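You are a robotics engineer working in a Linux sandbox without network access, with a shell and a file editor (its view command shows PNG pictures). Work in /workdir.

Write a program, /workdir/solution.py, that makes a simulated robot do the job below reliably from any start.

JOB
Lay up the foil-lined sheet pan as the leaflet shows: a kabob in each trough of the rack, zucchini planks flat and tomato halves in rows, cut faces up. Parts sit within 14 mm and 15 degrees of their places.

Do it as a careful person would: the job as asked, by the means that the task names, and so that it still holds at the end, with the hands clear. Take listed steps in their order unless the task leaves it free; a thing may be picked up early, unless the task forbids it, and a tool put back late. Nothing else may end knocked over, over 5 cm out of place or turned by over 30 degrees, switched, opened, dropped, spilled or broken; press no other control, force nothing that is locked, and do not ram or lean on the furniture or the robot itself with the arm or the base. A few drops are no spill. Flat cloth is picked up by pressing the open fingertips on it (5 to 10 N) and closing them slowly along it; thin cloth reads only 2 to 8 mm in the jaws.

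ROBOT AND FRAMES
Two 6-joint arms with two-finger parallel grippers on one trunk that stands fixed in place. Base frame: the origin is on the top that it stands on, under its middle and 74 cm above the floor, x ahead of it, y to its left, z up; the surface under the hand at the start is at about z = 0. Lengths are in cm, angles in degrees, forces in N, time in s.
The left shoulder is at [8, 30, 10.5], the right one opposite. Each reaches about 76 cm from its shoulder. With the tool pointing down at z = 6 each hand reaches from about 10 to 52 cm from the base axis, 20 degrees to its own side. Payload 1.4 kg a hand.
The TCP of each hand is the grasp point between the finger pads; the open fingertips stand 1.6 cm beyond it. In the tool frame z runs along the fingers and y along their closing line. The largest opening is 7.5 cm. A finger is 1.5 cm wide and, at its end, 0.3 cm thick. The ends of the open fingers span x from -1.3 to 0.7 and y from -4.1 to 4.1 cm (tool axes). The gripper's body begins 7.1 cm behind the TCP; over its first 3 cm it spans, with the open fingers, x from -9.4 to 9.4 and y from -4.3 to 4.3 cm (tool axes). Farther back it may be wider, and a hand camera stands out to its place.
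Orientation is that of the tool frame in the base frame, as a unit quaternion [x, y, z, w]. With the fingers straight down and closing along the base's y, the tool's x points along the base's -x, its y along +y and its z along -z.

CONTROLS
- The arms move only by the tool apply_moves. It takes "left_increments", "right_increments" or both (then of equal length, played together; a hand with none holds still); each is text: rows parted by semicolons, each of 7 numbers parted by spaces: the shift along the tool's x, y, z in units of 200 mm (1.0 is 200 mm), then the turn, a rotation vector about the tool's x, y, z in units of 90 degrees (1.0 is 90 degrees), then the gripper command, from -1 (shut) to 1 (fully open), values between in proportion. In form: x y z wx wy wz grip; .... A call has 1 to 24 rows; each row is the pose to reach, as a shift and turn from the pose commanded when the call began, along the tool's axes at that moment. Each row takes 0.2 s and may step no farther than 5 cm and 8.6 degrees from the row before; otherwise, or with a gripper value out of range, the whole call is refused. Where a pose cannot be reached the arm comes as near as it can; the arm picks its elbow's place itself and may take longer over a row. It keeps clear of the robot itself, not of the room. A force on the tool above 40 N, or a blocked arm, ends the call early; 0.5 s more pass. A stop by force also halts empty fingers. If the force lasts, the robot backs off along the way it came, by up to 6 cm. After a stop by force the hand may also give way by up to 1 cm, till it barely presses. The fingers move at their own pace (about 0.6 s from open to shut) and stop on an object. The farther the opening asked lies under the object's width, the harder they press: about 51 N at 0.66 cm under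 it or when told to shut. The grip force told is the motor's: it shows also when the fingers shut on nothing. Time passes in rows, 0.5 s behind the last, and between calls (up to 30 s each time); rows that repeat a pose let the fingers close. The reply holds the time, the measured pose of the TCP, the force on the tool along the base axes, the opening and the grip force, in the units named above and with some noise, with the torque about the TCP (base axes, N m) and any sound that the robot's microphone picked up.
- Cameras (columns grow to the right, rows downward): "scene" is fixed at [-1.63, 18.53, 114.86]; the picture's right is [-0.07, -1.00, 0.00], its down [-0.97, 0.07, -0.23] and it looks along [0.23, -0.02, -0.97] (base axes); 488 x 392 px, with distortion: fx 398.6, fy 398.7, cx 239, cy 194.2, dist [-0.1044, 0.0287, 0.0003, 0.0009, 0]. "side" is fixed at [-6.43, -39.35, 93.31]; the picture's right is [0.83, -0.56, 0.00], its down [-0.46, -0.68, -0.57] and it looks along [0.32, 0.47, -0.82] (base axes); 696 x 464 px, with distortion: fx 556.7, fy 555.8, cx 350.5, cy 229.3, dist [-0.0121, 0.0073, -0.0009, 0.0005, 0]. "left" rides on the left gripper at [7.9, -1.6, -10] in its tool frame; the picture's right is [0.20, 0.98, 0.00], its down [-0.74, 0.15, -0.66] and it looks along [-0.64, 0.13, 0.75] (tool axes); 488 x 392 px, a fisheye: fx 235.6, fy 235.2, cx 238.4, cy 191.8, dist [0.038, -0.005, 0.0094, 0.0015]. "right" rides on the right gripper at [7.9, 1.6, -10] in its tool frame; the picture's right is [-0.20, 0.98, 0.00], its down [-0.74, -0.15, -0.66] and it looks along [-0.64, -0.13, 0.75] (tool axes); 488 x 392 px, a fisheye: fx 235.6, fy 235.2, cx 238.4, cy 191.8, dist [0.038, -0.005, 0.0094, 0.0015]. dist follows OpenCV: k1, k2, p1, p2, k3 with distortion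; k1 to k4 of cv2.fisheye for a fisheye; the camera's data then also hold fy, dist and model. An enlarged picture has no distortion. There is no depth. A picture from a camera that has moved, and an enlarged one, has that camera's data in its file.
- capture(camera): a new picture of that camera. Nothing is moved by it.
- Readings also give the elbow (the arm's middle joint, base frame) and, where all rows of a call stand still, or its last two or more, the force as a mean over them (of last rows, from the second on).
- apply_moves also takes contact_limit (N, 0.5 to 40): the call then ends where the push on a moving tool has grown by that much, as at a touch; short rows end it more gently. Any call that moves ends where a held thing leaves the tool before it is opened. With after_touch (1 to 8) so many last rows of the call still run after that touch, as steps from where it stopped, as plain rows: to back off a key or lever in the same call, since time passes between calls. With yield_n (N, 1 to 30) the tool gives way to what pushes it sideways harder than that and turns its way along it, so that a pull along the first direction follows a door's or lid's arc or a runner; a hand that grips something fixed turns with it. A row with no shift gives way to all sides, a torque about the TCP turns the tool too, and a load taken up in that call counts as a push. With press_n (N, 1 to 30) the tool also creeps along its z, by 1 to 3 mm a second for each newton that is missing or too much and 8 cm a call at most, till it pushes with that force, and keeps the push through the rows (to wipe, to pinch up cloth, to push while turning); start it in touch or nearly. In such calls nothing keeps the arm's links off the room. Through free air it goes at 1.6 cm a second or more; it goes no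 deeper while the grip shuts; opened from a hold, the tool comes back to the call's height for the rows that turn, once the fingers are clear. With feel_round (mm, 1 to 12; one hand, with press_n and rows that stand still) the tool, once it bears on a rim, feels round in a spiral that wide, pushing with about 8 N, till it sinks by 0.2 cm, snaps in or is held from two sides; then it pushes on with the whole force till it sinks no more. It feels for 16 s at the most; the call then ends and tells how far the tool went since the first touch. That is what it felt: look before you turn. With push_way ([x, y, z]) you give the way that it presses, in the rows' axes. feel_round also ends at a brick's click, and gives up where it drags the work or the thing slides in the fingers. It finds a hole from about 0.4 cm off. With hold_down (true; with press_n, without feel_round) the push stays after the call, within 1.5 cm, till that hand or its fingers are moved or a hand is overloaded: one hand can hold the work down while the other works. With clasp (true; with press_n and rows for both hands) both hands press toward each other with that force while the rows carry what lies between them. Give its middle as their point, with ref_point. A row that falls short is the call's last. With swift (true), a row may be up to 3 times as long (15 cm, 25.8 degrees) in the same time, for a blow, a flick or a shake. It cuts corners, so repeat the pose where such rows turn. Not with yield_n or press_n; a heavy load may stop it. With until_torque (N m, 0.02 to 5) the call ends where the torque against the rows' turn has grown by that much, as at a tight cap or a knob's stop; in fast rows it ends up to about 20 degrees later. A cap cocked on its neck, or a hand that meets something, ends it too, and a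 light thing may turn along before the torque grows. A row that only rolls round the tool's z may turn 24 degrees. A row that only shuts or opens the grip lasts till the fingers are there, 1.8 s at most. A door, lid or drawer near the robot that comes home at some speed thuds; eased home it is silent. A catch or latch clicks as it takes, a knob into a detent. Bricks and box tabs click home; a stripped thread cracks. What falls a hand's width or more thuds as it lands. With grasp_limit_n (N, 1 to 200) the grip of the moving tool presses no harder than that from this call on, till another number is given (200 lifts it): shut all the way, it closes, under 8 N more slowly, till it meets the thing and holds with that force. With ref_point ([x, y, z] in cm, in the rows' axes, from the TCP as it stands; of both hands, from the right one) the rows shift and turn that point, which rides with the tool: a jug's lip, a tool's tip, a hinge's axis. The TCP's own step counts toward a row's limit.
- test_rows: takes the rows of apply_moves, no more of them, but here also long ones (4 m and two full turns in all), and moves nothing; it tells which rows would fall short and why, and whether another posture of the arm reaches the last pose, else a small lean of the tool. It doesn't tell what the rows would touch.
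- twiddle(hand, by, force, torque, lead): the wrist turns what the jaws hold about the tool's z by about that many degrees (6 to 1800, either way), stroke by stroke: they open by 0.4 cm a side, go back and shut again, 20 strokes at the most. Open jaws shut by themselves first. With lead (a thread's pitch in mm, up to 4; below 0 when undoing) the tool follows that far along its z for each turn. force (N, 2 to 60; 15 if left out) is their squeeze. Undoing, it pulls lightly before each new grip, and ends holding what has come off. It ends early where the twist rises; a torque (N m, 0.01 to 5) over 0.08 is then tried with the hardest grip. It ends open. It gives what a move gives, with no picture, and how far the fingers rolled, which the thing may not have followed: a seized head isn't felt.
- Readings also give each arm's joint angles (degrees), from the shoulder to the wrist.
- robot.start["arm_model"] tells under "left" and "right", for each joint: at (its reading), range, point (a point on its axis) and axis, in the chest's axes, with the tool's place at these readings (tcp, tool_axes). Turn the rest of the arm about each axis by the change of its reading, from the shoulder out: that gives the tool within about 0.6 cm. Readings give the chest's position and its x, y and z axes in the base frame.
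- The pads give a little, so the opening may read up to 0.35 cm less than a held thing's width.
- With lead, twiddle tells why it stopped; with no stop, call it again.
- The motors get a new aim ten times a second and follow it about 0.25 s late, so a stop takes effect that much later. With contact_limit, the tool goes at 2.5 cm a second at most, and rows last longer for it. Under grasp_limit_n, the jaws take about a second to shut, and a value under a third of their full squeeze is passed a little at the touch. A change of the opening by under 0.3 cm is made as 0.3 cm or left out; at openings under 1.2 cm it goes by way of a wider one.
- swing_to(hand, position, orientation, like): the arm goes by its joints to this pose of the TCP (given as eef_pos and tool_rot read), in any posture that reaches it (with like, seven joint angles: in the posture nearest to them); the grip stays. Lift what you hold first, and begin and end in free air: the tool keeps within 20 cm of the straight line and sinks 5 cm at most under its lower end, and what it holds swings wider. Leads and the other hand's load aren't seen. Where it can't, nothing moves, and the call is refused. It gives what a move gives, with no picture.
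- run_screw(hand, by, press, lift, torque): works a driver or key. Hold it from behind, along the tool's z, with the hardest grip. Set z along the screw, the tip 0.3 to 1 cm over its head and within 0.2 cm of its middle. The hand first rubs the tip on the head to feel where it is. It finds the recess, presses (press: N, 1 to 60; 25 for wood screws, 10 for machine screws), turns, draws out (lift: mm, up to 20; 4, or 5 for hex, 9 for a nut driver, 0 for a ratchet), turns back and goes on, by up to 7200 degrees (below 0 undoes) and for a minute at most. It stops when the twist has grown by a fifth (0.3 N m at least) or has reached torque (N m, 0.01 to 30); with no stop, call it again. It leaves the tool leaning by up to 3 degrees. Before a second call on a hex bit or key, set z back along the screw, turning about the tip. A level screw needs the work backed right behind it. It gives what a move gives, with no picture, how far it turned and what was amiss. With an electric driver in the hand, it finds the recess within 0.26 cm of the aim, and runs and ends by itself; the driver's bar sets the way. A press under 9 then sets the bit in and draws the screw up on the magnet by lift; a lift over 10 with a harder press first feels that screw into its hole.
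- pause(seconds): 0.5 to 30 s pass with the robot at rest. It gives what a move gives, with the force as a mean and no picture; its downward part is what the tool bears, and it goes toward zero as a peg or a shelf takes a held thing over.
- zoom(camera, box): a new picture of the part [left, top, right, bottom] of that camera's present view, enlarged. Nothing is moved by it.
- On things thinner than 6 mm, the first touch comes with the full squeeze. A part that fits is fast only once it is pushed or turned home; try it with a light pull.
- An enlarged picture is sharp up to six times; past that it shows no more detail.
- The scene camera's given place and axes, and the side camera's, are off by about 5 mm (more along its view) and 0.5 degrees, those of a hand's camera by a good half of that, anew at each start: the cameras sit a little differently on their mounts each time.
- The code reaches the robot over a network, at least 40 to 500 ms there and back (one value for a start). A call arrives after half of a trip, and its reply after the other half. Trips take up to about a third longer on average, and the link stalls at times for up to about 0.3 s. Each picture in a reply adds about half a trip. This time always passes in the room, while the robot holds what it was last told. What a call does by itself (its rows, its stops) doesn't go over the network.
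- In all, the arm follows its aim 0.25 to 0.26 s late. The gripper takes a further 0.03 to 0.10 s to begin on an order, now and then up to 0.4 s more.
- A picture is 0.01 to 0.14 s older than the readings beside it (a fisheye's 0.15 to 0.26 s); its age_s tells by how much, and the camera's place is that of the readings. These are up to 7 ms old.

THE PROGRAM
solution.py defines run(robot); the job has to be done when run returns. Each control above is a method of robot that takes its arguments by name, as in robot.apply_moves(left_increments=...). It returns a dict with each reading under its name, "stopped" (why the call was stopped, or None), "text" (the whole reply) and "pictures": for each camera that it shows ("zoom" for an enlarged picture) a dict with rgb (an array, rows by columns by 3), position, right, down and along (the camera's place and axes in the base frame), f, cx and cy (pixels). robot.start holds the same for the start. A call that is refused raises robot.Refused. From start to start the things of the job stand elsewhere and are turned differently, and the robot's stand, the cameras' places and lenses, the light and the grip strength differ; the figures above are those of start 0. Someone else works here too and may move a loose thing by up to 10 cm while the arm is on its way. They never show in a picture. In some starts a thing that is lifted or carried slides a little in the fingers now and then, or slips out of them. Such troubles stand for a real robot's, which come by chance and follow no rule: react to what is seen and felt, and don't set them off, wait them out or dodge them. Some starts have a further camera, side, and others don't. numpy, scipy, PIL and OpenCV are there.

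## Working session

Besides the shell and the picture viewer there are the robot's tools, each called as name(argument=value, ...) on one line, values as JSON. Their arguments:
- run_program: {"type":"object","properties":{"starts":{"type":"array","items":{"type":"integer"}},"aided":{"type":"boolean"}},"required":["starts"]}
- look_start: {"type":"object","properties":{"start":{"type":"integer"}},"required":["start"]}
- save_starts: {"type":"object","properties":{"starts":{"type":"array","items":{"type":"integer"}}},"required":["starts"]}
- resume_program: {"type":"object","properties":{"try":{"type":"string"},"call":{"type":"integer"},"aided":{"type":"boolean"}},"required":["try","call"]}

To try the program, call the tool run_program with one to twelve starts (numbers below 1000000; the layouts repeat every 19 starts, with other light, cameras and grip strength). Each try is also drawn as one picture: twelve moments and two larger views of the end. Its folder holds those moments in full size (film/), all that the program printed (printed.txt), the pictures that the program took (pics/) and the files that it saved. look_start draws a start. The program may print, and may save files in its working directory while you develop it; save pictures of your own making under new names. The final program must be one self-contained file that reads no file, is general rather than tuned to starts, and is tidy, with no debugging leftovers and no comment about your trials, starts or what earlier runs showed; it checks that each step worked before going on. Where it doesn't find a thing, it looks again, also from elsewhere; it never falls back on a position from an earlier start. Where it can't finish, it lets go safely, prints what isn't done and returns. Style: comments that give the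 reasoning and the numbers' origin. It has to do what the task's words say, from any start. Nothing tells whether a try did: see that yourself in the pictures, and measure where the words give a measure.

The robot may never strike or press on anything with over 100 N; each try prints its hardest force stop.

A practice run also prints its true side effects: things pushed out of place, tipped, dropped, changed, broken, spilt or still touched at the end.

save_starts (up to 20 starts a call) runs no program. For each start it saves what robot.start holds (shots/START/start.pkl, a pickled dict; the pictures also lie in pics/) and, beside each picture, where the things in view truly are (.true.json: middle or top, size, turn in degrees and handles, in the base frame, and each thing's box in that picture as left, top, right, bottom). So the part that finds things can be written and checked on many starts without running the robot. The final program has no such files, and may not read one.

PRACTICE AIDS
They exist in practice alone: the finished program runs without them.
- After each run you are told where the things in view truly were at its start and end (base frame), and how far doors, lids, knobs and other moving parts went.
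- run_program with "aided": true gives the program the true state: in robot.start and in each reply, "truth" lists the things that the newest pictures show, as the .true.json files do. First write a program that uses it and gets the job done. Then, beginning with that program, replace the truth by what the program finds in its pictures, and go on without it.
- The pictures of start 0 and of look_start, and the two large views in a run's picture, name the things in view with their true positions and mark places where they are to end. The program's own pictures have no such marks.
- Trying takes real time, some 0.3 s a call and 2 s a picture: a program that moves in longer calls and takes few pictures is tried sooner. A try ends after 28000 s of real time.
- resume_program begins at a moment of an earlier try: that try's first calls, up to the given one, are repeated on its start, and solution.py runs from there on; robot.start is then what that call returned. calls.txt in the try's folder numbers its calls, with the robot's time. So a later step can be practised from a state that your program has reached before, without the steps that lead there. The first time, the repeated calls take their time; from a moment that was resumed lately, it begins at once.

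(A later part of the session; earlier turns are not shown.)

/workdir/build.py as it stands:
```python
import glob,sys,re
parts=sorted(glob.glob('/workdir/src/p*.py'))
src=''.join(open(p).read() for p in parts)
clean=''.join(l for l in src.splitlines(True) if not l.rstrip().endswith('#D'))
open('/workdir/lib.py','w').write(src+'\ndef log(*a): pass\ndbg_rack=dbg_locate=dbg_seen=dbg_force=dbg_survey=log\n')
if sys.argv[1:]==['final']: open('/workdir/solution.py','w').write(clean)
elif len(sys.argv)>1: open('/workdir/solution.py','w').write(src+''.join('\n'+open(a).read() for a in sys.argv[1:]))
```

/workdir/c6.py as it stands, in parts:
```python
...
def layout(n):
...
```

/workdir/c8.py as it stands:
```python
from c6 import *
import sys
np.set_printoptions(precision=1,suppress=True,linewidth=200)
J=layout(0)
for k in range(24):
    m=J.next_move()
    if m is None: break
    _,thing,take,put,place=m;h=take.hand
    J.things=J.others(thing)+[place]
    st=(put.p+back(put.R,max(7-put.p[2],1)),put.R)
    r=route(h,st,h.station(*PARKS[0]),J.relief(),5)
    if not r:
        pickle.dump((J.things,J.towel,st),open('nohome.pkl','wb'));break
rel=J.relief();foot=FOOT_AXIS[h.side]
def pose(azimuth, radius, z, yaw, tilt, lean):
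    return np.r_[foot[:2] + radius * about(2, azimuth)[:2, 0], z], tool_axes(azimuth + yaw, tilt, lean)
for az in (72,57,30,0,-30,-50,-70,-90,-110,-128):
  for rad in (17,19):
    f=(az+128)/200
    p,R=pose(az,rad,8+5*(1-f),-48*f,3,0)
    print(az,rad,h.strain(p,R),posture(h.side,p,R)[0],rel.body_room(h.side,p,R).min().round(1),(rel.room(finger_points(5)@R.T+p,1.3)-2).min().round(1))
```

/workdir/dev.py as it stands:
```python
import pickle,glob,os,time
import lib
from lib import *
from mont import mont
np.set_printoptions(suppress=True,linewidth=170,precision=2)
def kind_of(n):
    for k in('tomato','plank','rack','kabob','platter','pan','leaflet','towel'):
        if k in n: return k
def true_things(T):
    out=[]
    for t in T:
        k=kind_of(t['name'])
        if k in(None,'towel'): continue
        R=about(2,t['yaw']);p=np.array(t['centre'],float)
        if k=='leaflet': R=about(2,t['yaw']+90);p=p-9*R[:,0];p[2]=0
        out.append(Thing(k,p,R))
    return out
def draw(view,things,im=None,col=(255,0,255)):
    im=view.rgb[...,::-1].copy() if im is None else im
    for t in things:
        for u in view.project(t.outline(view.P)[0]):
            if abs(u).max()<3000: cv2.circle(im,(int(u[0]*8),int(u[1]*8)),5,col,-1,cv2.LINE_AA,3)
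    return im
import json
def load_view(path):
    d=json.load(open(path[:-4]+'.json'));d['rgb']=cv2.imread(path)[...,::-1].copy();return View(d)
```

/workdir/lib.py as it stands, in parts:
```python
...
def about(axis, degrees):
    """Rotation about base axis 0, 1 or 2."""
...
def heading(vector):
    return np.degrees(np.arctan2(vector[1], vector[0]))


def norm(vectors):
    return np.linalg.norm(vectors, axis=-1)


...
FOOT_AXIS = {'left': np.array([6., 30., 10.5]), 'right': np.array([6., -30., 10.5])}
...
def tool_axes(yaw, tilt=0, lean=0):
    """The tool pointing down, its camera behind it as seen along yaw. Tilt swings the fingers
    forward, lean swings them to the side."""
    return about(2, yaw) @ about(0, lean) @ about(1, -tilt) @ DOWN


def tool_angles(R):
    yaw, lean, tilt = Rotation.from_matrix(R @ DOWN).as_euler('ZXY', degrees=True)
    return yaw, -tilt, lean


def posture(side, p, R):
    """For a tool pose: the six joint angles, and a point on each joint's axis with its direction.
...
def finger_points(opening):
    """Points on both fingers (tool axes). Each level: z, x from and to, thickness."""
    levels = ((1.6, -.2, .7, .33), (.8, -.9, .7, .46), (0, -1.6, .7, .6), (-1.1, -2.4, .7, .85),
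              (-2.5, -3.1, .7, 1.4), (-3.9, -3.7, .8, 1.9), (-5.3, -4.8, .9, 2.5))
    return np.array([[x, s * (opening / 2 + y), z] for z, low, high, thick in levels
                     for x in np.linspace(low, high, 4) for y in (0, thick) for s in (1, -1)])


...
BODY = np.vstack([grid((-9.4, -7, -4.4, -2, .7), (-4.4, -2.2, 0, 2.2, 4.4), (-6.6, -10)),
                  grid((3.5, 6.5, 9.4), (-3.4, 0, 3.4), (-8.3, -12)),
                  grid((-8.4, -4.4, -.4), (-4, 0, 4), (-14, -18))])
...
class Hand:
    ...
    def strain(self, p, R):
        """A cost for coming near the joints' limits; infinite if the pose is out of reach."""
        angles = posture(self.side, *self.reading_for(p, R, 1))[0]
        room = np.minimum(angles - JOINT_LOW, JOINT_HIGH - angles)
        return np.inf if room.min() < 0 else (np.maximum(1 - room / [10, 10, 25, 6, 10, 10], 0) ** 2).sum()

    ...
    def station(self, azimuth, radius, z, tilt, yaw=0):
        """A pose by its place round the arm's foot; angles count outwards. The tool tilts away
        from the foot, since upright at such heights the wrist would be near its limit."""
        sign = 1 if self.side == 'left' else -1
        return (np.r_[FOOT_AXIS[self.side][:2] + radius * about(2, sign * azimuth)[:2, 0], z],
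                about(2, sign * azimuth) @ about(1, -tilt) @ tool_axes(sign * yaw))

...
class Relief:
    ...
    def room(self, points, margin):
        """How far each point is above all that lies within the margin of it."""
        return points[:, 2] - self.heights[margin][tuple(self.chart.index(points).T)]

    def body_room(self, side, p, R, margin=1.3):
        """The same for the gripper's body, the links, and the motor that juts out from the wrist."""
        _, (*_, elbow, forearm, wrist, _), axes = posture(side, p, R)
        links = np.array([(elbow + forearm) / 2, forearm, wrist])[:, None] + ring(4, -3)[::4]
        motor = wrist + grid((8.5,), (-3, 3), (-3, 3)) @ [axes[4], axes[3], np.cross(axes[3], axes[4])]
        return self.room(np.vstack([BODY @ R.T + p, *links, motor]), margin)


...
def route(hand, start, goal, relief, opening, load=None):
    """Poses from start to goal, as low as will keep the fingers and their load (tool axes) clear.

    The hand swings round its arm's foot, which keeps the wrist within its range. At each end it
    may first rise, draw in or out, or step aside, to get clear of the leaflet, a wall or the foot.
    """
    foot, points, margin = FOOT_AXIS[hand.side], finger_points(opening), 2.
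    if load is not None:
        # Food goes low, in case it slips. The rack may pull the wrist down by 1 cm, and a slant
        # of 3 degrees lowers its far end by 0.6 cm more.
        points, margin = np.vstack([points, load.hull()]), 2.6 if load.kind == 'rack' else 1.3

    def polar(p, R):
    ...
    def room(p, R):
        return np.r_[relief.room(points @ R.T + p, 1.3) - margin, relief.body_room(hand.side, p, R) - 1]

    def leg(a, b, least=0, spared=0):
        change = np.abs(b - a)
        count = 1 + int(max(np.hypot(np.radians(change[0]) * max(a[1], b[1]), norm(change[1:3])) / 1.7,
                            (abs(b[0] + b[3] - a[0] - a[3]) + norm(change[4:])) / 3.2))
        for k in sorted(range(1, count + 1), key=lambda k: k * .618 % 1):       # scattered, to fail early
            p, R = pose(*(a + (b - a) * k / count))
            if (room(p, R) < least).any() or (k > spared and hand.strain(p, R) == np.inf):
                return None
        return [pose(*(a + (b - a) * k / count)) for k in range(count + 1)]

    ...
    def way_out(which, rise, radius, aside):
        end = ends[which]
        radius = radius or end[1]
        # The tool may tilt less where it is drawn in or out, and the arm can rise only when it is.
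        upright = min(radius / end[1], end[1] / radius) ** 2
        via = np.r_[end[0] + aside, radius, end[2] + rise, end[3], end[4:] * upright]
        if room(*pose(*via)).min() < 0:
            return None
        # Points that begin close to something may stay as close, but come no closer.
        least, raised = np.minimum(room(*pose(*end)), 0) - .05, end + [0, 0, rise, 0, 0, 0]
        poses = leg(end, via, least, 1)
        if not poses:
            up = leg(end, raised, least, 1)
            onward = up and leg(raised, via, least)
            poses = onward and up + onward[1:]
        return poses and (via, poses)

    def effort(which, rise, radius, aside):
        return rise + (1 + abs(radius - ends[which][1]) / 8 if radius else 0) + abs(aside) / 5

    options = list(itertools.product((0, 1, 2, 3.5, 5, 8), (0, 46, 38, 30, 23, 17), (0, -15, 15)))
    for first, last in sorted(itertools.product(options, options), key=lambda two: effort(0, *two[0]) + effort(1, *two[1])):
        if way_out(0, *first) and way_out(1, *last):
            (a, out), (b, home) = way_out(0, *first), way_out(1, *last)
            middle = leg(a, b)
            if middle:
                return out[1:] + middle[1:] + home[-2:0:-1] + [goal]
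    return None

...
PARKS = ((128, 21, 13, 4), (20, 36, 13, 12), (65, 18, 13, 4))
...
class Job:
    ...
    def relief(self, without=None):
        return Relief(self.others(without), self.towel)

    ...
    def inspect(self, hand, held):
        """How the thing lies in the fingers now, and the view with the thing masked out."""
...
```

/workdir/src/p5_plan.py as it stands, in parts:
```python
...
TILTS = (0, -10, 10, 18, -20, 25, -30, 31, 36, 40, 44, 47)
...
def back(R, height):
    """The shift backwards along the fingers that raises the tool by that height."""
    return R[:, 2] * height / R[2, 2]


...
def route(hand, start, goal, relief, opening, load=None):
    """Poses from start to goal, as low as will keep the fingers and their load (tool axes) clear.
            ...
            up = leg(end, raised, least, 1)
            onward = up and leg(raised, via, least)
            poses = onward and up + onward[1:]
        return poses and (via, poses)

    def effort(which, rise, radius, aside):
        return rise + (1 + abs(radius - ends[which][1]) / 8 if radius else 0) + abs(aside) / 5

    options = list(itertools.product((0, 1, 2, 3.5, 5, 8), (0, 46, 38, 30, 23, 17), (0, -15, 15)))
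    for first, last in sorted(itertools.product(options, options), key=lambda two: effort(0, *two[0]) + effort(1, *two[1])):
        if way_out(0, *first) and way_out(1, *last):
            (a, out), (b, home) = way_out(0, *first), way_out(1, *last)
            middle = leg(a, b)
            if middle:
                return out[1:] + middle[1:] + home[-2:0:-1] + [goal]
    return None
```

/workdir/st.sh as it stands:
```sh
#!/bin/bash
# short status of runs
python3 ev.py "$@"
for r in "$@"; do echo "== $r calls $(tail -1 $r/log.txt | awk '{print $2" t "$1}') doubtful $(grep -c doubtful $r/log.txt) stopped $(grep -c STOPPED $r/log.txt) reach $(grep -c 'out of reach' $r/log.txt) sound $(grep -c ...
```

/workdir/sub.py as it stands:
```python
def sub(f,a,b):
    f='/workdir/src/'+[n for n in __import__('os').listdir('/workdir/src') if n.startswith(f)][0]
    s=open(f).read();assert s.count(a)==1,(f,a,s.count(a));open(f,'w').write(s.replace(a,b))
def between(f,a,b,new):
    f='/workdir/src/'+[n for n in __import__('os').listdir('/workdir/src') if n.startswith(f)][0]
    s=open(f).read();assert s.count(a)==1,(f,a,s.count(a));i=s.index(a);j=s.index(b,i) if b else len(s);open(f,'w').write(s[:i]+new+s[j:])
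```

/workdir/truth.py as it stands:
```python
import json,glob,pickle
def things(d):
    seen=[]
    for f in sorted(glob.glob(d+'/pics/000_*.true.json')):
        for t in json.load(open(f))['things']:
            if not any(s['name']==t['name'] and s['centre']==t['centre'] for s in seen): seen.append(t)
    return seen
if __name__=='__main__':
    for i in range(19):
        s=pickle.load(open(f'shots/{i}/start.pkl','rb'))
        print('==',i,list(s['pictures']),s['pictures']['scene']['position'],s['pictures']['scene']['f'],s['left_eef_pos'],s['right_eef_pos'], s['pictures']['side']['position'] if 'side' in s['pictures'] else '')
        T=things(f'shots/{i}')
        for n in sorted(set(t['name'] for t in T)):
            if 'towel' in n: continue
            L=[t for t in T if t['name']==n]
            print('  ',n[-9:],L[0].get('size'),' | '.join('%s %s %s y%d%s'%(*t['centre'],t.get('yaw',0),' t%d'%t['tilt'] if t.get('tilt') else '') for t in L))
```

```bash
cd /workdir; cat > c9.py <<'E'
from c6 import *
import lib,inspect
np.set_printoptions(precision=1,suppress=True,linewidth=200)
J=layout(0);J.things,J.towel,st=pickle.load(open('nohome.pkl','rb'));h=J.hands[1]
src=inspect.getsource(lib.route).replace("    return None\n","    return None\n").replace("    for first, last in sorted","    for o in options:\n        if o[2]==0: print(o,bool(way_out(0,*o)),bool(way_out(1,*o)),bool(way_out(0,*o) and way_out(1,0,17,0) and leg(way_out(0,*o)[0],way_out(1,0,17,0)[0])))\n    for first, last in sorted")
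ns=dict(vars(lib));exec(src,ns)
print(ns['route'](h,st,h.station(*PARKS[0]),J.relief(),5) is not None)
E
timeout 500 python3 c9.py
```

```text
(0, 0, 0) True True False
(0, 46, 0) True False False
(0, 38, 0) True False False
(0, 30, 0) False False False
(0, 23, 0) False True False
(0, 17, 0) False True False
(1, 0, 0) True True False
(1, 46, 0) True False False
(1, 38, 0) True False False
(1, 30, 0) False False False
(1, 23, 0) False True False
(1, 17, 0) False True False
(2, 0, 0) True True False
(2, 46, 0) True False False
(2, 38, 0) True False False
(2, 30, 0) False False False
(2, 23, 0) False True False
(2, 17, 0) False True False
(3.5, 0, 0) True True False
(3.5, 46, 0) True False False
(3.5, 38, 0) True False False
(3.5, 30, 0) False False False
(3.5, 23, 0) False True False
(3.5, 17, 0) False True False
(5, 0, 0) True True False
(5, 46, 0) False False False
(5, 38, 0) True False False
(5, 30, 0) False False False
(5, 23, 0) False False False
(5, 17, 0) False False False
(8, 0, 0) True False False
(8, 46, 0) False False False
(8, 38, 0) True False False
(8, 30, 0) False False False
(8, 23, 0) False False False
(8, 17, 0) False False False
False
```

```bash
cd /workdir; cat > c9.py <<'E'
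from c6 import *
np.set_printoptions(precision=1,suppress=True,linewidth=200)
J=layout(0);J.things,J.towel,st=pickle.load(open('nohome.pkl','rb'));h=J.hands[1];rel=J.relief();foot=FOOT_AXIS['right']
def pose(azimuth, radius, z, yaw, tilt, lean):
    return np.r_[foot[:2] + radius * about(2, azimuth)[:2, 0], z], tool_axes(azimuth + yaw, tilt, lean)
p,R=st;az=heading(p-foot);yaw,tilt,lean=tool_angles(R);print(p,az,norm((p-foot)[:2]),yaw,tilt)
for a in (az,az-15):
 for rad in (38,34,30,26,23,20,17):
    p,R=pose(a,rad,9,yaw-az,tilt*(rad/38)**2,0);b=rel.body_room('right',p,R)
    print(round(a),rad,p,h.strain(p,R),posture(h.side,p,R)[0],b.min().round(1),b.argmin(),len(BODY),(rel.room(finger_points(5)@R.T+p,1.3)-2).min().round(1))
E
timeout 500 python3 c9.py
```

```text
[18.3  6.5  7. ] 71.4403094368633 38.54082725255311 24.000000000000004 18.0
71 38 [18.1  6.   9. ] 0.0 [ 72.5  19.1  89.2  59.5 -13.4 -47.1] 12.7 40 86 2.6
71 34 [16.8  2.2  9. ] 0.0 [ 71.3  12.6  97.5  60.  -10.5 -46.4] -25.3 66 86 2.8
71 30 [15.5 -1.6  9. ] 0.0 [ 70.    5.9 105.3  61.   -8.  -45.4] -24.7 66 86 2.9
71 26 [14.3 -5.4  9. ] 0.0 [ 68.5  -1.  112.5  62.4  -5.9 -44.2] 14.2 18 86 4.1
71 23 [13.3 -8.2  9. ] 0.0 [ 67.3  -6.3 117.7  63.8  -4.5 -43.1] 14.3 40 86 4.1
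71 20 [ 12.4 -11.    9. ] 0.0 [ 65.8 -11.9 122.5  65.7  -3.3 -41.7] 13.5 62 86 4.1
71 17 [ 11.4 -13.9   9. ] 0.0 [ 64.2 -17.8 126.9  68.1  -2.3 -40.1] 13.7 62 86 4.2
56 38 [27.   1.7  9. ] 0.0 [ 57.5  19.1  89.2  59.5 -13.4 -47.1] 11.6 66 86 2.6
56 34 [24.8 -1.7  9. ] 0.0 [ 56.3  12.6  97.5  60.  -10.5 -46.4] 12.8 48 86 2.9
56 30 [22.6 -5.   9. ] 0.0 [ 55.    5.9 105.3  61.   -8.  -45.4] 14.1 62 86 4.1
56 26 [20.4 -8.3  9. ] 0.0 [ 53.5  -1.  112.5  62.4  -5.9 -44.2] 14.2 48 86 4.9
56 23 [ 18.7 -10.8   9. ] 0.0 [ 52.3  -6.3 117.7  63.8  -4.5 -43.1] 15.1 40 86 4.9
56 20 [ 17.1 -13.3   9. ] 0.0 [ 50.8 -11.9 122.5  65.7  -3.3 -41.7] 13.5 62 86 4.9
56 17 [ 15.4 -15.8   9. ] 0.0 [ 49.2 -17.8 126.9  68.1  -2.3 -40.1] 13.7 62 86 4.2
```

```bash
cd /workdir; python3 - <<'E'
from sub import *
sub('p5',"""        least, raised = np.minimum(room(*pose(*end)), 0) - .05, end + [0, 0, rise, 0, 0, 0]
        poses = leg(end, via, least, 1)
        if not poses:
            up = leg(end, raised, least, 1)
            onward = up and leg(raised, via, least)
            poses = onward and up + onward[1:]
        return poses and (via, poses)
""","""        least = np.minimum(room(*pose(*end)), 0) - .05
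        for corner in (via, end + [0, 0, rise, 0, 0, 0], end + [aside, 0, rise, 0, 0, 0]):
            first = leg(end, corner, least, 1)
            onward = first and ([None] if corner is via else leg(corner, via, least))
            if onward:
                return via, first + onward[1:]
        return None
""")
sub('p5',"to get clear of the leaflet, a wall or the foot.","to get clear of the leaflet, a wall or the mast.")
E
python3 build.py shim.py; (timeout 560 python3 c6.py 0 3 > d1.txt 2>&1 &) ; timeout 560 python3 c6.py 6 8 > d2.txt 2>&1; sleep 3; cat d1.txt d2.txt
```

```text
== 0
12 moves The pan is laid up as the leaflet shows.
== 3
tomato [ 59.1 -30.4]  r [-20.    0.    0.    0.    1.2] [0.   0.   6.6  0.86 0.44] NOHOME 3.8
12 moves The pan is laid up as the leaflet shows.
== 6
kabob [61.6 33.5]  l [0.  0.  0.  0.  0.6] [15.    0.    5.1   1.85  0.45]  1.0
tomato [ 59.3 -38.4]  r [-20.    0.    0.    0.    1.2] [0.   0.   6.6  0.58 0.44] NOHOME 3.6
12 moves The pan is laid up as the leaflet shows.
== 8
kabob [52.8 68.3]  l [36.   0.   0.   0.   0.9] [0.   0.   5.1  1.44 1.98]  5.4
kabob [60.9 51.5]  l [0.  0.  0.  0.  0.6] [22.    0.    3.7   4.    0.45]  4.8
plank [ 41.4 -32.3]  r [18.  0.  0.  0.  1.] [0.   0.   4.3  1.69 0.6 ]  1.8
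tomato [60.7 -8.5]  r [36.   0.   0.   0.   1.2] [0.   0.   6.6  1.44 1.44]  2.9
12 moves The pan is laid up as the leaflet shows.
```

```bash
cd /workdir; sed -i 's/J=layout(0)/J=layout(3)/' c8.py; timeout 300 python3 c8.py >/dev/null; sed -i 's/J=layout(0)/J=layout(3)/' c9.py; sed -i 's/for a in (az,az-15)/for a in (az,az-15,az-30)/; s/(38,34,30,26,23,20,17)/(46,42,38,34,30,26,23,20,17)/' c9.py; timeout 200 python3 c9.py
```

```text
[ 32.6 -13.2   7. ] 32.37455600901469 31.468689728359873 83.99999999999999 -19.999999999999996
32 46 [44.9 -5.4  9. ] inf [ 42.3  72.2  13.8 116.8 -19.   37.8] 5.7 2 86 3.2
32 42 [41.5 -7.5  9. ] inf [ 42.3  69.3  13.8 115.7 -16.   39. ] 6.7 0 86 3.3
32 38 [38.1 -9.7  9. ] inf [ 42.3  47.8  51.3  96.1 -13.2  40. ] 7.5 0 86 3.2
32 34 [ 34.7 -11.8   9. ] 0.9152147067267944 [ 42.3  33.2  74.2  84.7 -10.6  40.6] 8.3 4 86 2.7
32 30 [ 31.3 -13.9   9. ] 0.0 [42.4 21.5 90.2 77.7 -8.2 40.9] 11.0 8 86 2.7
32 26 [ 28.  -16.1   9. ] 0.0 [ 42.7  10.8 103.   73.3  -6.2  40.9] 11.6 4 86 2.7
32 23 [ 25.4 -17.7   9. ] 0.0 [ 43.    3.  111.1  71.4  -4.8  40.7] 11.9 2 86 3.0
32 20 [ 22.9 -19.3   9. ] 0.0 [ 43.6  -4.6 118.2  70.6  -3.6  40.3] 12.3 0 86 3.0
32 17 [ 20.4 -20.9   9. ] 0.0 [ 44.4 -12.4 124.4  71.1  -2.6  39.6] 12.5 0 86 5.4
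17 46 [ 49.9 -16.3   9. ] inf [ 27.3  72.2  13.8 116.8 -19.   37.8] 5.0 105 86 2.8
17 42 [ 46.1 -17.5   9. ] inf [ 27.3  69.3  13.8 115.7 -16.   39. ] 8.7 2 86 2.8
17 38 [ 42.3 -18.7   9. ] inf [ 27.3  47.8  51.3  96.1 -13.2  40. ] 9.6 0 86 2.7
17 34 [ 38.4 -19.8   9. ] 0.9152147067267944 [ 27.3  33.2  74.2  84.7 -10.6  40.6] 10.6 0 86 3.0
17 30 [ 34.6 -21.    9. ] 0.0 [27.4 21.5 90.2 77.7 -8.2 40.9] 10.7 0 86 3.0
17 26 [ 30.8 -22.2   9. ] 0.0 [ 27.7  10.8 103.   73.3  -6.2  40.9] 11.3 0 86 3.0
17 23 [ 28.  -23.1   9. ] 0.0 [ 28.    3.  111.1  71.4  -4.8  40.7] 11.6 0 86 4.2
17 20 [ 25.1 -24.    9. ] 0.0 [ 28.6  -4.6 118.2  70.6  -3.6  40.3] 12.0 0 86 4.4
17 17 [ 22.2 -24.9   9. ] 0.0 [ 29.4 -12.4 124.4  71.1  -2.6  39.6] 12.2 0 86 4.2
2 46 [ 52.  -28.1   9. ] inf [ 12.3  72.2  13.8 116.8 -19.   37.8] -3.5 105 86 1.1
2 42 [ 48.  -28.3   9. ] inf [ 12.3  69.3  13.8 115.7 -16.   39. ] 5.3 105 86 5.1
2 38 [ 44.  -28.4   9. ] inf [ 12.3  47.8  51.3  96.1 -13.2  40. ] 9.3 8 86 5.0
2 34 [ 40.  -28.6   9. ] 0.9152147067267944 [ 12.3  33.2  74.2  84.7 -10.6  40.6] 10.1 6 86 5.0
2 30 [ 36.  -28.8   9. ] 0.0 [12.4 21.5 90.2 77.7 -8.2 40.9] 10.7 8 86 5.0
2 26 [ 32.  -28.9   9. ] 0.0 [ 12.7  10.8 103.   73.3  -6.2  40.9] 11.3 8 86 5.0
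2 23 [ 29. -29.   9.] 0.0 [ 13.    3.  111.1  71.4  -4.8  40.7] 11.6 8 86 4.2
2 20 [ 26.  -29.2   9. ] 0.0 [ 13.6  -4.6 118.2  70.6  -3.6  40.3] 12.3 4 86 4.2
2 17 [ 23.  -29.3   9. ] 0.0 [ 14.4 -12.4 124.4  71.1  -2.6  39.6] 12.5 4 86 4.2
```

```bash
cd /workdir; sed -i 's/(0, 46, 38, 30, 23, 17)/(0, 46, 38, 30, 23, 15.5)/' src/p5_plan.py; python3 build.py shim.py; cat > c10.py <<'E'
from c6 import *
np.set_printoptions(precision=1,suppress=True,linewidth=200)
rng=np.random.default_rng(int(sys.argv[1]));bad=0;n=0;T=[]
for L in map(int,sys.argv[2:]):
    J=layout(L);rel=J.relief()
    for h in J.hands:
        k=0
        while k<25:
            p=np.r_[rng.uniform(12,68),rng.uniform(-55,70),7];R=tool_axes(rng.uniform(0,360),rng.choice(TILTS),rng.choice([0,0,0,-15,15]))
            if h.strain(p,R)==np.inf or h.strain(p-back(R,4.5),R)==np.inf or rel.body_room(h.side,p-back(R,4.5),R,.5).min()<.4 or rel.room(finger_points(5)@R.T+p-back(R,4.5),.2).min()<0: continue
            k+=1;n+=1;t0=time.time()
            r=route(h,(p,R),h.station(*PARKS[0]),rel,5);T.append(time.time()-t0)
            if not r: bad+=1;print(L,h.side,p,np.array(tool_angles(R)),posture(h.side,p,R)[0])
print(bad,n,np.mean(T),np.max(T))
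E
(timeout 560 python3 c10.py 1 0 3 6 > d1.txt 2>&1 &) ; timeout 560 python3 c10.py 2 8 13 2 > d2.txt 2>&1; sleep 8; cat d1.txt d2.txt
```

```text
3 right [ 13.  -46.5   7. ] [ 70.4 -30.    0. ] [-24.8 -33.9 151.   60.  -29.9  95.9]
1 150 0.1489399782816569 0.7550766468048096
13 right [ 19.4 -25.4   7. ] [ 13.9 -30.    0. ] [ 16.5  11.3 117.7  80.9   1.3  -2.3]
2 right [ 14.7 -43.8   7. ] [ -3.4 -10.   15. ] [-49.4   0.7 121.   76.    3.   47.7]
2 150 0.1650784730911255 0.9357621669769287
```

run_program(starts=[70,64,65,76], aided=true)

```text
start 70: the program ran to its end; ended at 1473 s after 717 calls; force stops 0; side effects: none; picture: runs/049_start70/film.png
truly, at the start (base frame, cm): foil-lined sheet pan middle [38.2, 17.8, 1.2], turned 2.0 degrees; kabob rack middle [25.0, 47.6, 1.8], turned 25.0 degrees; shaped beef kabob middle [47.1, 56.3, 1.9], turned 148.0 degrees; zucchini plank middle [17.8, 11.2, 0.9], turned 89.0 degrees; shaped beef kabob middle [61.5, 52.1, 1.5], turned 45.0 degrees; zucchini plank middle [36.1, -8.4, 1.3], turned -93.0 degrees; shaped beef kabob middle [36.9, 69.9, 1.5], turned 155.0 degrees; zucchini plank middle [46.9, -19.1, 1.3], turned 179.0 degrees; shaped beef kabob middle [48.3, 42.0, 1.9], turned -6.0 degrees; zucchini plank middle [49.3, -8.4, 1.3], turned -95.0 degrees; tomato half middle [16.2, 0.8, 1.2], turned -113.0 degrees; tomato half middle [27.4, -14.5, 1.6], turned 56.0 degrees; tomato half middle [57.8, -12.7, 1.2], turned -11.0 degrees; checked tea towel middle [35.6, -44.0, 1.8], its own corners [[32.6, -36.0, 0.1], [26.8, -41.8, 1.8], [42.5, -54.5, 0.1], [49.5, -39.7, 0.1]], 33% lying open; vegetable platter middle [39.4, -13.5, 0.6], turned -90.0 degrees; meat platter middle [39.4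, 49.5, 0.6], turned -90.0 degrees
truly, at the end (base frame, cm): foil-lined sheet pan middle [38.3, 17.8, 1.2], turned 2.0 degrees; kabob rack middle [38.0, 26.2, 1.7], turned 92.0 degrees; shaped beef kabob middle [40.4, 26.1, 2.9], turned 92.0 degrees; zucchini plank middle [24.3, 11.7, 0.9], turned 90.0 degrees; shaped beef kabob middle [30.9, 26.0, 2.9], turned -88.0 degrees; zucchini plank middle [45.9, 14.2, 1.3], turned -88.0 degrees; shaped beef kabob middle [35.5, 26.1, 2.9], turned 92.0 degrees; zucchini plank middle [36.0, 13.9, 1.3], turned -88.0 degrees; shaped beef kabob middle [45.1, 26.3, 2.9], turned 92.0 degrees; zucchini plank middle [41.1, 14.1, 1.3], turned -88.0 degrees; tomato half middle [16.2, 0.8, 1.2], turned -113.0 degrees; tomato half middle [27.4, -14.5, 1.6], turned 56.0 degrees; tomato half middle [57.8, -12.7, 1.2], turned -11.0 degrees; checked tea towel middle [35.6, -44.0, 1.8], its own corners [[32.6, -36.0, 0.1], [26.8, -41.8, 1.8], [42.5, -54.5, 0.1], [49.5, -39.7, 0.1]], 33% lying open
The plank needs another try: the force on the tool changed by as much as was asked.
The plank needs another try: the force on the tool changed by as much as was asked.
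The plank needs another try: the force on the tool changed by as much as was asked.
The plank needs another try: the force on the tool changed by as much as was asked.
The plank needs another try: the held thing left the tool.
The plank needs another try: the force on the tool changed by as much as was asked.
The plank needs another try: the held thing left the tool.
The plank needs another try: it is not where it was seen.
Not in place: 1 x plank, 3 x tomato

start 64: the program ran to its end; ended at 948 s after 527 calls; force stops 0; side effects: none; picture: runs/049_start64/film.png
truly, at the start (base frame, cm): foil-lined sheet pan middle [39.7, 19.5, 1.2], turned -4.0 degrees; kabob rack middle [20.8, 50.4, 1.7], turned -1.0 degrees; shaped beef kabob middle [50.7, 68.2, 1.5], turned 112.0 degrees; zucchini plank middle [11.0, 1.9, 0.9], turned 78.0 degrees; shaped beef kabob middle [57.8, 54.0, 1.5], turned -68.0 degrees; zucchini plank middle [30.7, -8.6, 1.3], turned 118.0 degrees; shaped beef kabob middle [45.4, 50.2, 1.9], turned 11.0 degrees; zucchini plank middle [42.5, -18.9, 1.3], turned -175.0 degrees; shaped beef kabob middle [41.7, 65.7, 1.5], turned -173.0 degrees; zucchini plank middle [49.3, -8.4, 1.3], turned -95.0 degrees; tomato half middle [30.9, -19.5, 1.6], turned -90.0 degrees; tomato half middle [59.6, -12.9, 1.2], turned 68.0 degrees; tomato half middle [44.4, -27.1, 1.3], turned -81.0 degrees; checked tea towel middle [35.6, -44.0, 1.8], its own corners [[32.6, -36.0, 0.1], [26.8, -41.8, 1.8], [42.5, -54.5, 0.1], [49.5, -39.7, 0.1]], 33% lying open; meat platter middle [37.5, 51.7, 0.6], turned -81.0 degrees; vegetable platter middle [39.4, -13.5, 0.6], turned -90.0 degrees
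truly, at the end (base frame, cm): foil-lined sheet pan middle [39.7, 19.5, 1.2], turned -4.0 degrees; kabob rack middle [40.2, 27.9, 1.7], turned 85.0 degrees; shaped beef kabob middle [37.9, 28.0, 2.9], turned -95.0 degrees; zucchini plank middle [41.9, 15.2, 1.3], turned 87.0 degrees; shaped beef kabob middle [42.6, 27.5, 2.8], turned -95.0 degrees; zucchini plank middle [46.8, 15.1, 1.3], turned 87.0 degrees; shaped beef kabob middle [47.4, 28.1, 2.9], turned -95.0 degrees; zucchini plank middle [37.0, 16.2, 1.3], turned 85.0 degrees; shaped beef kabob middle [33.0, 28.3, 2.9], turned -95.0 degrees; zucchini plank middle [32.4, 16.4, 1.3], turned -93.0 degrees; tomato half middle [38.9, 7.7, 1.6], turned 66.0 degrees; tomato half middle [45.9, 7.3, 1.6], turned 80.0 degrees; tomato half middle [32.3, 8.5, 1.6], turned -20.0 degrees; checked tea towel middle [35.6, -44.0, 1.8], its own corners [[32.6, -36.0, 0.1], [26.8, -41.8, 1.8], [42.5, -54.5, 0.1], [49.5, -39.7, 0.1]], 33% lying open
The kabob needs another try: it is not where it was seen.
The pan is laid up as the leaflet shows.

start 65: the program ran to its end; ended at 843 s after 467 calls; force stops 0; side effects: none; picture: runs/049_start65/film.png
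truly, at the start (base frame, cm): foil-lined sheet pan middle [36.9, 17.2, 1.2], turned -3.0 degrees; kabob rack middle [32.6, 49.5, 1.7], turned 0.0 degrees; shaped beef kabob middle [52.8, 68.3, 1.5], turned -138.0 degrees; zucchini plank middle [15.0, 11.3, 0.9], turned 114.0 degrees; shaped beef kabob middle [47.2, 53.0, 1.9], turned 15.0 degrees; zucchini plank middle [41.4, -32.3, 0.9], turned -5.0 degrees; shaped beef kabob middle [46.9, 46.8, 1.9], turned 2.0 degrees; zucchini plank middle [42.7, -9.2, 1.3], turned -88.0 degrees; shaped beef kabob middle [60.9, 51.5, 1.5], turned -84.0 degrees; zucchini plank middle [49.3, -8.4, 1.3], turned -95.0 degrees; tomato half middle [13.7, -2.7, 1.2], turned -66.0 degrees; tomato half middle [60.7, -8.5, 1.2], turned 53.0 degrees; tomato half middle [35.2, -11.3, 1.6], turned -24.0 degrees; checked tea towel middle [35.6, -44.0, 1.8], its own corners [[32.6, -36.0, 0.1], [26.8, -41.8, 1.8], [42.5, -54.5, 0.1], [49.5, -39.7, 0.1]], 33% lying open; vegetable platter middle [39.4, -13.5, 0.6], turned -90.0 degrees; meat platter middle [39.4, 49.5, 0.6], turned -90.0 degrees
truly, at the end (base frame, cm): foil-lined sheet pan middle [36.9, 17.2, 1.2], turned -3.0 degrees; kabob rack middle [37.7, 25.7, 1.7], turned 87.0 degrees; shaped beef kabob middle [30.6, 26.1, 2.9], turned 87.0 degrees; zucchini plank middle [44.3, 12.8, 1.3], turned 87.0 degrees; shaped beef kabob middle [40.1, 25.7, 2.8], turned 87.0 degrees; zucchini plank middle [29.4, 13.6, 1.3], turned 88.0 degrees; shaped beef kabob middle [44.9, 25.4, 2.8], turned 87.0 degrees; zucchini plank middle [39.5, 13.2, 1.3], turned -93.0 degrees; shaped beef kabob middle [35.2, 25.8, 2.9], turned 87.0 degrees; zucchini plank middle [34.7, 13.2, 1.3], turned -92.0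 degrees; tomato half middle [36.3, 5.5, 1.6], turned 114.0 degrees; tomato half middle [30.0, 5.7, 1.6], turned -152.0 degrees; tomato half middle [43.0, 5.1, 1.6], turned -25.0 degrees; checked tea towel middle [35.6, -44.0, 1.8], its own corners [[32.6, -36.0, 0.1], [26.8, -41.8, 1.8], [42.5, -54.5, 0.1], [49.5, -39.7, 0.1]], 33% lying open
The pan is laid up as the leaflet shows.

start 76: the program ran to its end; ended at 668 s after 426 calls; force stops 0; side effects: none; picture: runs/049_start76/film.png
truly, at the start (base frame, cm): foil-lined sheet pan middle [25.8, 19.0, 1.2], turned 1.0 degrees; kabob rack middle [16.2, 51.0, 1.8], turned -18.0 degrees; shaped beef kabob middle [35.1, 54.4, 1.9], turned -154.0 degrees; zucchini plank middle [17.4, -9.9, 1.3], turned -81.0 degrees; shaped beef kabob middle [51.0, 64.3, 1.5], turned -27.0 degrees; zucchini plank middle [23.9, -8.5, 1.3], turned -88.0 degrees; shaped beef kabob middle [48.6, 43.6, 1.8], turned 17.0 degrees; zucchini plank middle [30.6, -8.7, 1.3], turned -83.0 degrees; shaped beef kabob middle [33.2, 45.3, 1.9], turned 152.0 degrees; zucchini plank middle [37.1, -7.3, 1.3], turned -90.0 degrees; tomato half middle [18.7, -19.8, 1.6], turned 52.0 degrees; tomato half middle [53.8, -11.7, 1.2], turned -72.0 degrees; tomato half middle [34.1, -20.8, 1.6], turned -160.0 degrees; leaflet middle [56.2, 17.5, 13.3], turned -90.0 degrees; checked tea towel middle [25.6, -44.0, 1.8], its own corners [[22.6, -36.0, 0.1], [16.8, -41.8, 1.8], [32.5, -54.5, 0.1], [39.5, -39.7, 0.1]], 33% lying open; vegetable platter middle [27.7, -13.3, 0.6], turned -85.0 degrees
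truly, at the end (base frame, cm): foil-lined sheet pan middle [25.8, 19.0, 1.2], turned 1.0 degrees; kabob rack middle [25.6, 27.8, 1.7], turned 91.0 degrees; shaped beef kabob middle [28.0, 27.8, 2.8], turned -89.0 degrees; zucchini plank middle [23.3, 15.4, 1.3], turned -89.0 degrees; shaped beef kabob middle [18.5, 27.8, 2.9], turned 91.0 degrees; zucchini plank middle [33.3, 15.6, 1.3], turned -89.0 degrees; shaped beef kabob middle [23.2, 27.8, 2.8], turned 91.0 degrees; zucchini plank middle [28.3, 15.4, 1.3], turned -89.0 degrees; shaped beef kabob middle [32.8, 27.9, 2.8], turned -89.0 degrees; zucchini plank middle [18.7, 15.2, 1.3], turned -88.0 degrees; tomato half middle [26.1, 7.4, 1.6], turned 101.0 degrees; tomato half middle [19.9, 7.4, 1.6], turned -37.0 degrees; tomato half middle [32.5, 7.5, 1.6], turned -100.0 degrees; checked tea towel middle [25.6, -44.0, 1.8], its own corners [[22.6, -36.0, 0.1], [16.8, -41.8, 1.8], [32.5, -54.5, 0.1], [39.5, -39.7, 0.1]], 33% lying open; meat platter middle [29.4, 49.5, 0.6], turned -90.0 degrees
The pan is laid up as the leaflet shows.
```

```bash
cd /workdir; ./st.sh runs/049_* | cut -c1-260; grep -nE "MOVE|STOPPED|shut|SEARCH|doubtful|TEXT" runs/049_start70/log.txt | cut -c1-230 | tail -50
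```

```text
049_start64 r1 0.12 (-0.1 -0.1) 1° k4 0.62 (-0.1 -0.0) 1° p4 0.50 (+0.1 -0.1) 1° t3 0.52 (+0.1 +0.2) 0° | moves 15 search 0 tilted [7, 30, 2, 4]
049_start65 r1 0.36 (+0.4 +0.0) 0° k4 0.42 (+0.4 +0.1) 0° p4 0.60 (+0.3 -0.3) 1° t3 0.24 (+0.1 +0.1) 0° | moves 13 search 0 tilted [7, 23]
049_start70 r1 0.09 (-0.0 -0.1) 0° k4 0.28 (-0.0 -0.2) 0° p4 7.32 (-1.6 -0.6) 2° t3 22.68 (-3.2 -14.6) 0° | moves 17 search 3 tilted [2, 7, 173, 7]
049_start76 r1 0.31 (-0.0 +0.3) 0° k4 0.43 (-0.0 +0.3) 0° p4 0.31 (+0.0 +0.0) 1° t3 0.56 (+0.2 +0.3) 0° | moves 12 search 0 tilted [6]
== runs/049_start64 calls 527 t 944 doubtful 0 stopped 1 reach 0 sound 0
The kabob needs another try: it is not where it was seen.
== runs/049_start65 calls 467 t 840 doubtful 0 stopped 0 reach 3 sound 0
== runs/049_start70 calls 717 t 1472 doubtful 0 stopped 8 reach 0 sound 0
The plank needs another try: the force on the tool changed by as much as was asked.
The plank needs another try: the force on the tool changed by as much as was asked.
The plank needs another try: the force on the tool changed by as much as was asked.
The plank needs another try: the force on the tool changed by as much as was asked.
The plank needs another try: the held thing left the tool.
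The plank needs another try: the force on the tool changed by as much as was asked.
The plank needs another try: the held thing left the tool.
The plank needs another try: it is not where it was seen.
== runs/049_start76 calls 426 t 666 doubtful 0 stopped 1 reach 0 sound 0
13:  81  39 MOVE rack [25.05 48.74  1.86] 23.99 -> [37.91 27.18  1.7 ] left [-10.     0.     0.     2.36   1.  ] lean 0.0 skew 0 4.26 0.27 0.11
18: 103  48 shut 3.35 31.3
28: 131  71 MOVE kabob [48.37 42.97  2.05] 172.77 -> [44.86 27.13  2.9 ] left [10.   0.   0.   0.   0.9] lean -8.0 skew 0 5.1 0.61 0.29
33: 165  83 shut 3.08 3.7
43: 195 105 MOVE kabob [47.33 57.35  1.95] 146.79 -> [40.14 27.08  2.9 ] left [-10.    0.    0.    0.    0.9] lean 0.0 skew 0 5.1 0.34 0.19
49: 224 116 shut 3.0 5.6
59: 253 139 MOVE kabob [42.92 72.34  1.55] 20.66 -> [35.44 27.02  2.9 ] left [25.   0.   0.   0.   0.9] lean 0.0 skew 0 5.1 0.97 1.03
64: 280 149 shut 3.0 5.5
74: 313 171 MOVE kabob [61.77 52.94  1.55] 43.46 -> [30.74 27.06  2.9 ] left [36.   0.   0.   0.   0.6] lean -8.0 skew 0 5.1 2.29 1.89
80: 342 182 shut 3.02 7.0
90: 378 205 MOVE plank [35.53 -7.23  1.3 ] 87.56 -> [45.56 15.2   1.3 ] left [18.  0.  0.  0.  1.] lean 0.0 skew 0 5.7 0.36 0.36
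95: 408 214 shut 3.58 4.6
105: 437 236 MOVE plank [ 46.26 -18.01   1.3 ] -0.65 -> [21.5 10.   0.9] right [10.  0.  0.  0.  1.] lean 0.0 skew 0 5.7 0.11 0.11
110: 463 245 shut 3.58 4.7
120: 497 268 MOVE plank [48.84 -7.4   1.3 ] 85.62 -> [21.5 12.5  0.9] right [18.    0.    0.    0.    0.75] lean 0.0 skew 0 4.3 1.47 0.73
125: 528 279 shut 3.54 6.4
130: 542 287   STOPPED stopped in row 4 (right hand): the force on the tool changed by as much as was asked; the commanded pose now lies on the row's line, as far along as the tool got .0, 32.9, 0.0, 80.2, 51.8, 84.8, -23.9] | rig
138: 575 309 MOVE plank [48.79 -7.57  1.3 ] 86.43 -> [19.  12.5  0.9] right [-10.   0.   0.   0.   1.] lean 0.0 skew 0 4.3 1.29 0.11
143: 599 318 shut 3.56 6.9
147: 613 325   STOPPED stopped in row 4 (right hand): the force on the tool changed by as much as was asked; the commanded pose now lies on the row's line, as far along as the tool got .0, 32.4, 0.0, 84.7, 61.3, 81.6, 105.2] | rig
156: 641 347 MOVE plank [48.86 -7.48  1.3 ] 87.27 -> [21.5 12.5  0.9] right [ 0. -7.  0.  0.  1.] lean -7.0 skew 0 5.7 1.72 0.6
161: 671 357 shut 3.56 5.2
165: 685 364   STOPPED stopped in row 4 (right hand): the force on the tool changed by as much as was asked; the commanded pose now lies on the row's line, as far along as the tool got .9, 51.0, 0.0, 51.0, 76.9, 99.5, -20.4] | rig
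174: 718 386 MOVE plank [48.71 -7.6   1.3 ] 87.86 -> [19.  12.5  0.9] right [-10.     0.     0.     0.     0.75] lean 0.0 skew 0 4.9 2.48 0.5
179: 748 399 shut 3.56 6.2
183: 761 406   STOPPED stopped in row 3 (right hand): the force on the tool changed by as much as was asked; the commanded pose now lies on the row's line, as far along as the tool got .9, 32.6, 0.0, 83.4, 62.4, 81.9, 105.3] | rig
191: 789 428 MOVE plank [48.64 -7.51  1.3 ] 88.42 -> [40.63 15.1   1.3 ] right [36.  0.  0.  0.  1.] lean 0.0 skew 0 4.3 3.39 2.12
196: 817 437 shut 3.54 6.1
205: 854 462 SEARCH plank
211: 915 487 MOVE plank [21.55 10.22  0.9 ] 93.23 -> [35.7  15.02  1.3 ] left [0. 0. 0. 0. 1.] lean 0.0 skew 0 4.3 1.43 0.0
216: 945 497 shut 3.56 7.4
226: 971 518 MOVE plank [17.19 12.61  0.9 ] 89.17 -> [30.76 14.91  1.3 ] left [0. 0. 0. 0. 1.] lean 0.0 skew 0 5.7 0.0 0.6
231: 998 528 shut 3.58 4.7
233:1003 531   STOPPED stopped in row 8 (left hand): the held thing left the tool; the commanded pose is now the measured one _width: 7.5 | right_gripper_force: 0.1 | right_joint angles: [-123.7, -7.3, 0.0, 109.6, 76.0, 92.3, 1.7]
237:1022 548 MOVE plank [23.04 12.54  0.9 ] 89.26 -> [30.74 14.91  1.3 ] left [0.  0.  0.  0.  0.5] lean 0.0 skew 0 4.3 2.42 1.35
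240:1043 554   STOPPED stopped in row 3 (left hand): the force on the tool changed by as much as was asked; the commanded pose now lies on the row's line, as far along as the tool got 123.7, -7.3, 0.0, 109.6, 76.0, 92.2, 1.6] | ri
244:1059 569 MOVE plank [23.04 12.57  0.9 ] 89.25 -> [30.83 14.95  1.3 ] right [18.   0.   0.   0.   0.5] lean 0.0 skew 0 4.3 2.75 1.17
250:1091 582 shut 3.51 7.2
251:1093 583   STOPPED stopped in row 6 (right hand): the held thing left the tool; the commanded pose is now the measured one idth: 3.16 | right_gripper_force: 0.1 | right_joint angles: [65.5, 33.4, 0.0, 74.3, 57.1, 84.8, -26.1] 
255:1110 597 SEARCH plank
281:1264 644 MOVE plank [36.62  6.96  1.3 ] 8.52 -> [30.83 14.95  1.3 ] left [0. 0. 0. 0. 1.] lean 0.0 skew 0 4.3 0.73 0.42
288:1299 662 SEARCH plank
325:1469 715   TEXT the right forearm leant on something, up to 5 N
327:1472 717   STOPPED stopped in row 5 (right hand): the arm was blocked; the commanded pose is now the measured one  [-62.3, 0.9, 0.0, 86.7, 81.8, 91.8, -1.2] | right_elbow: [7.1, -32.1, 36.89] | right joints allow a turn about 
328:1472 717   TEXT the right forearm leant on something, up to 26 N
```

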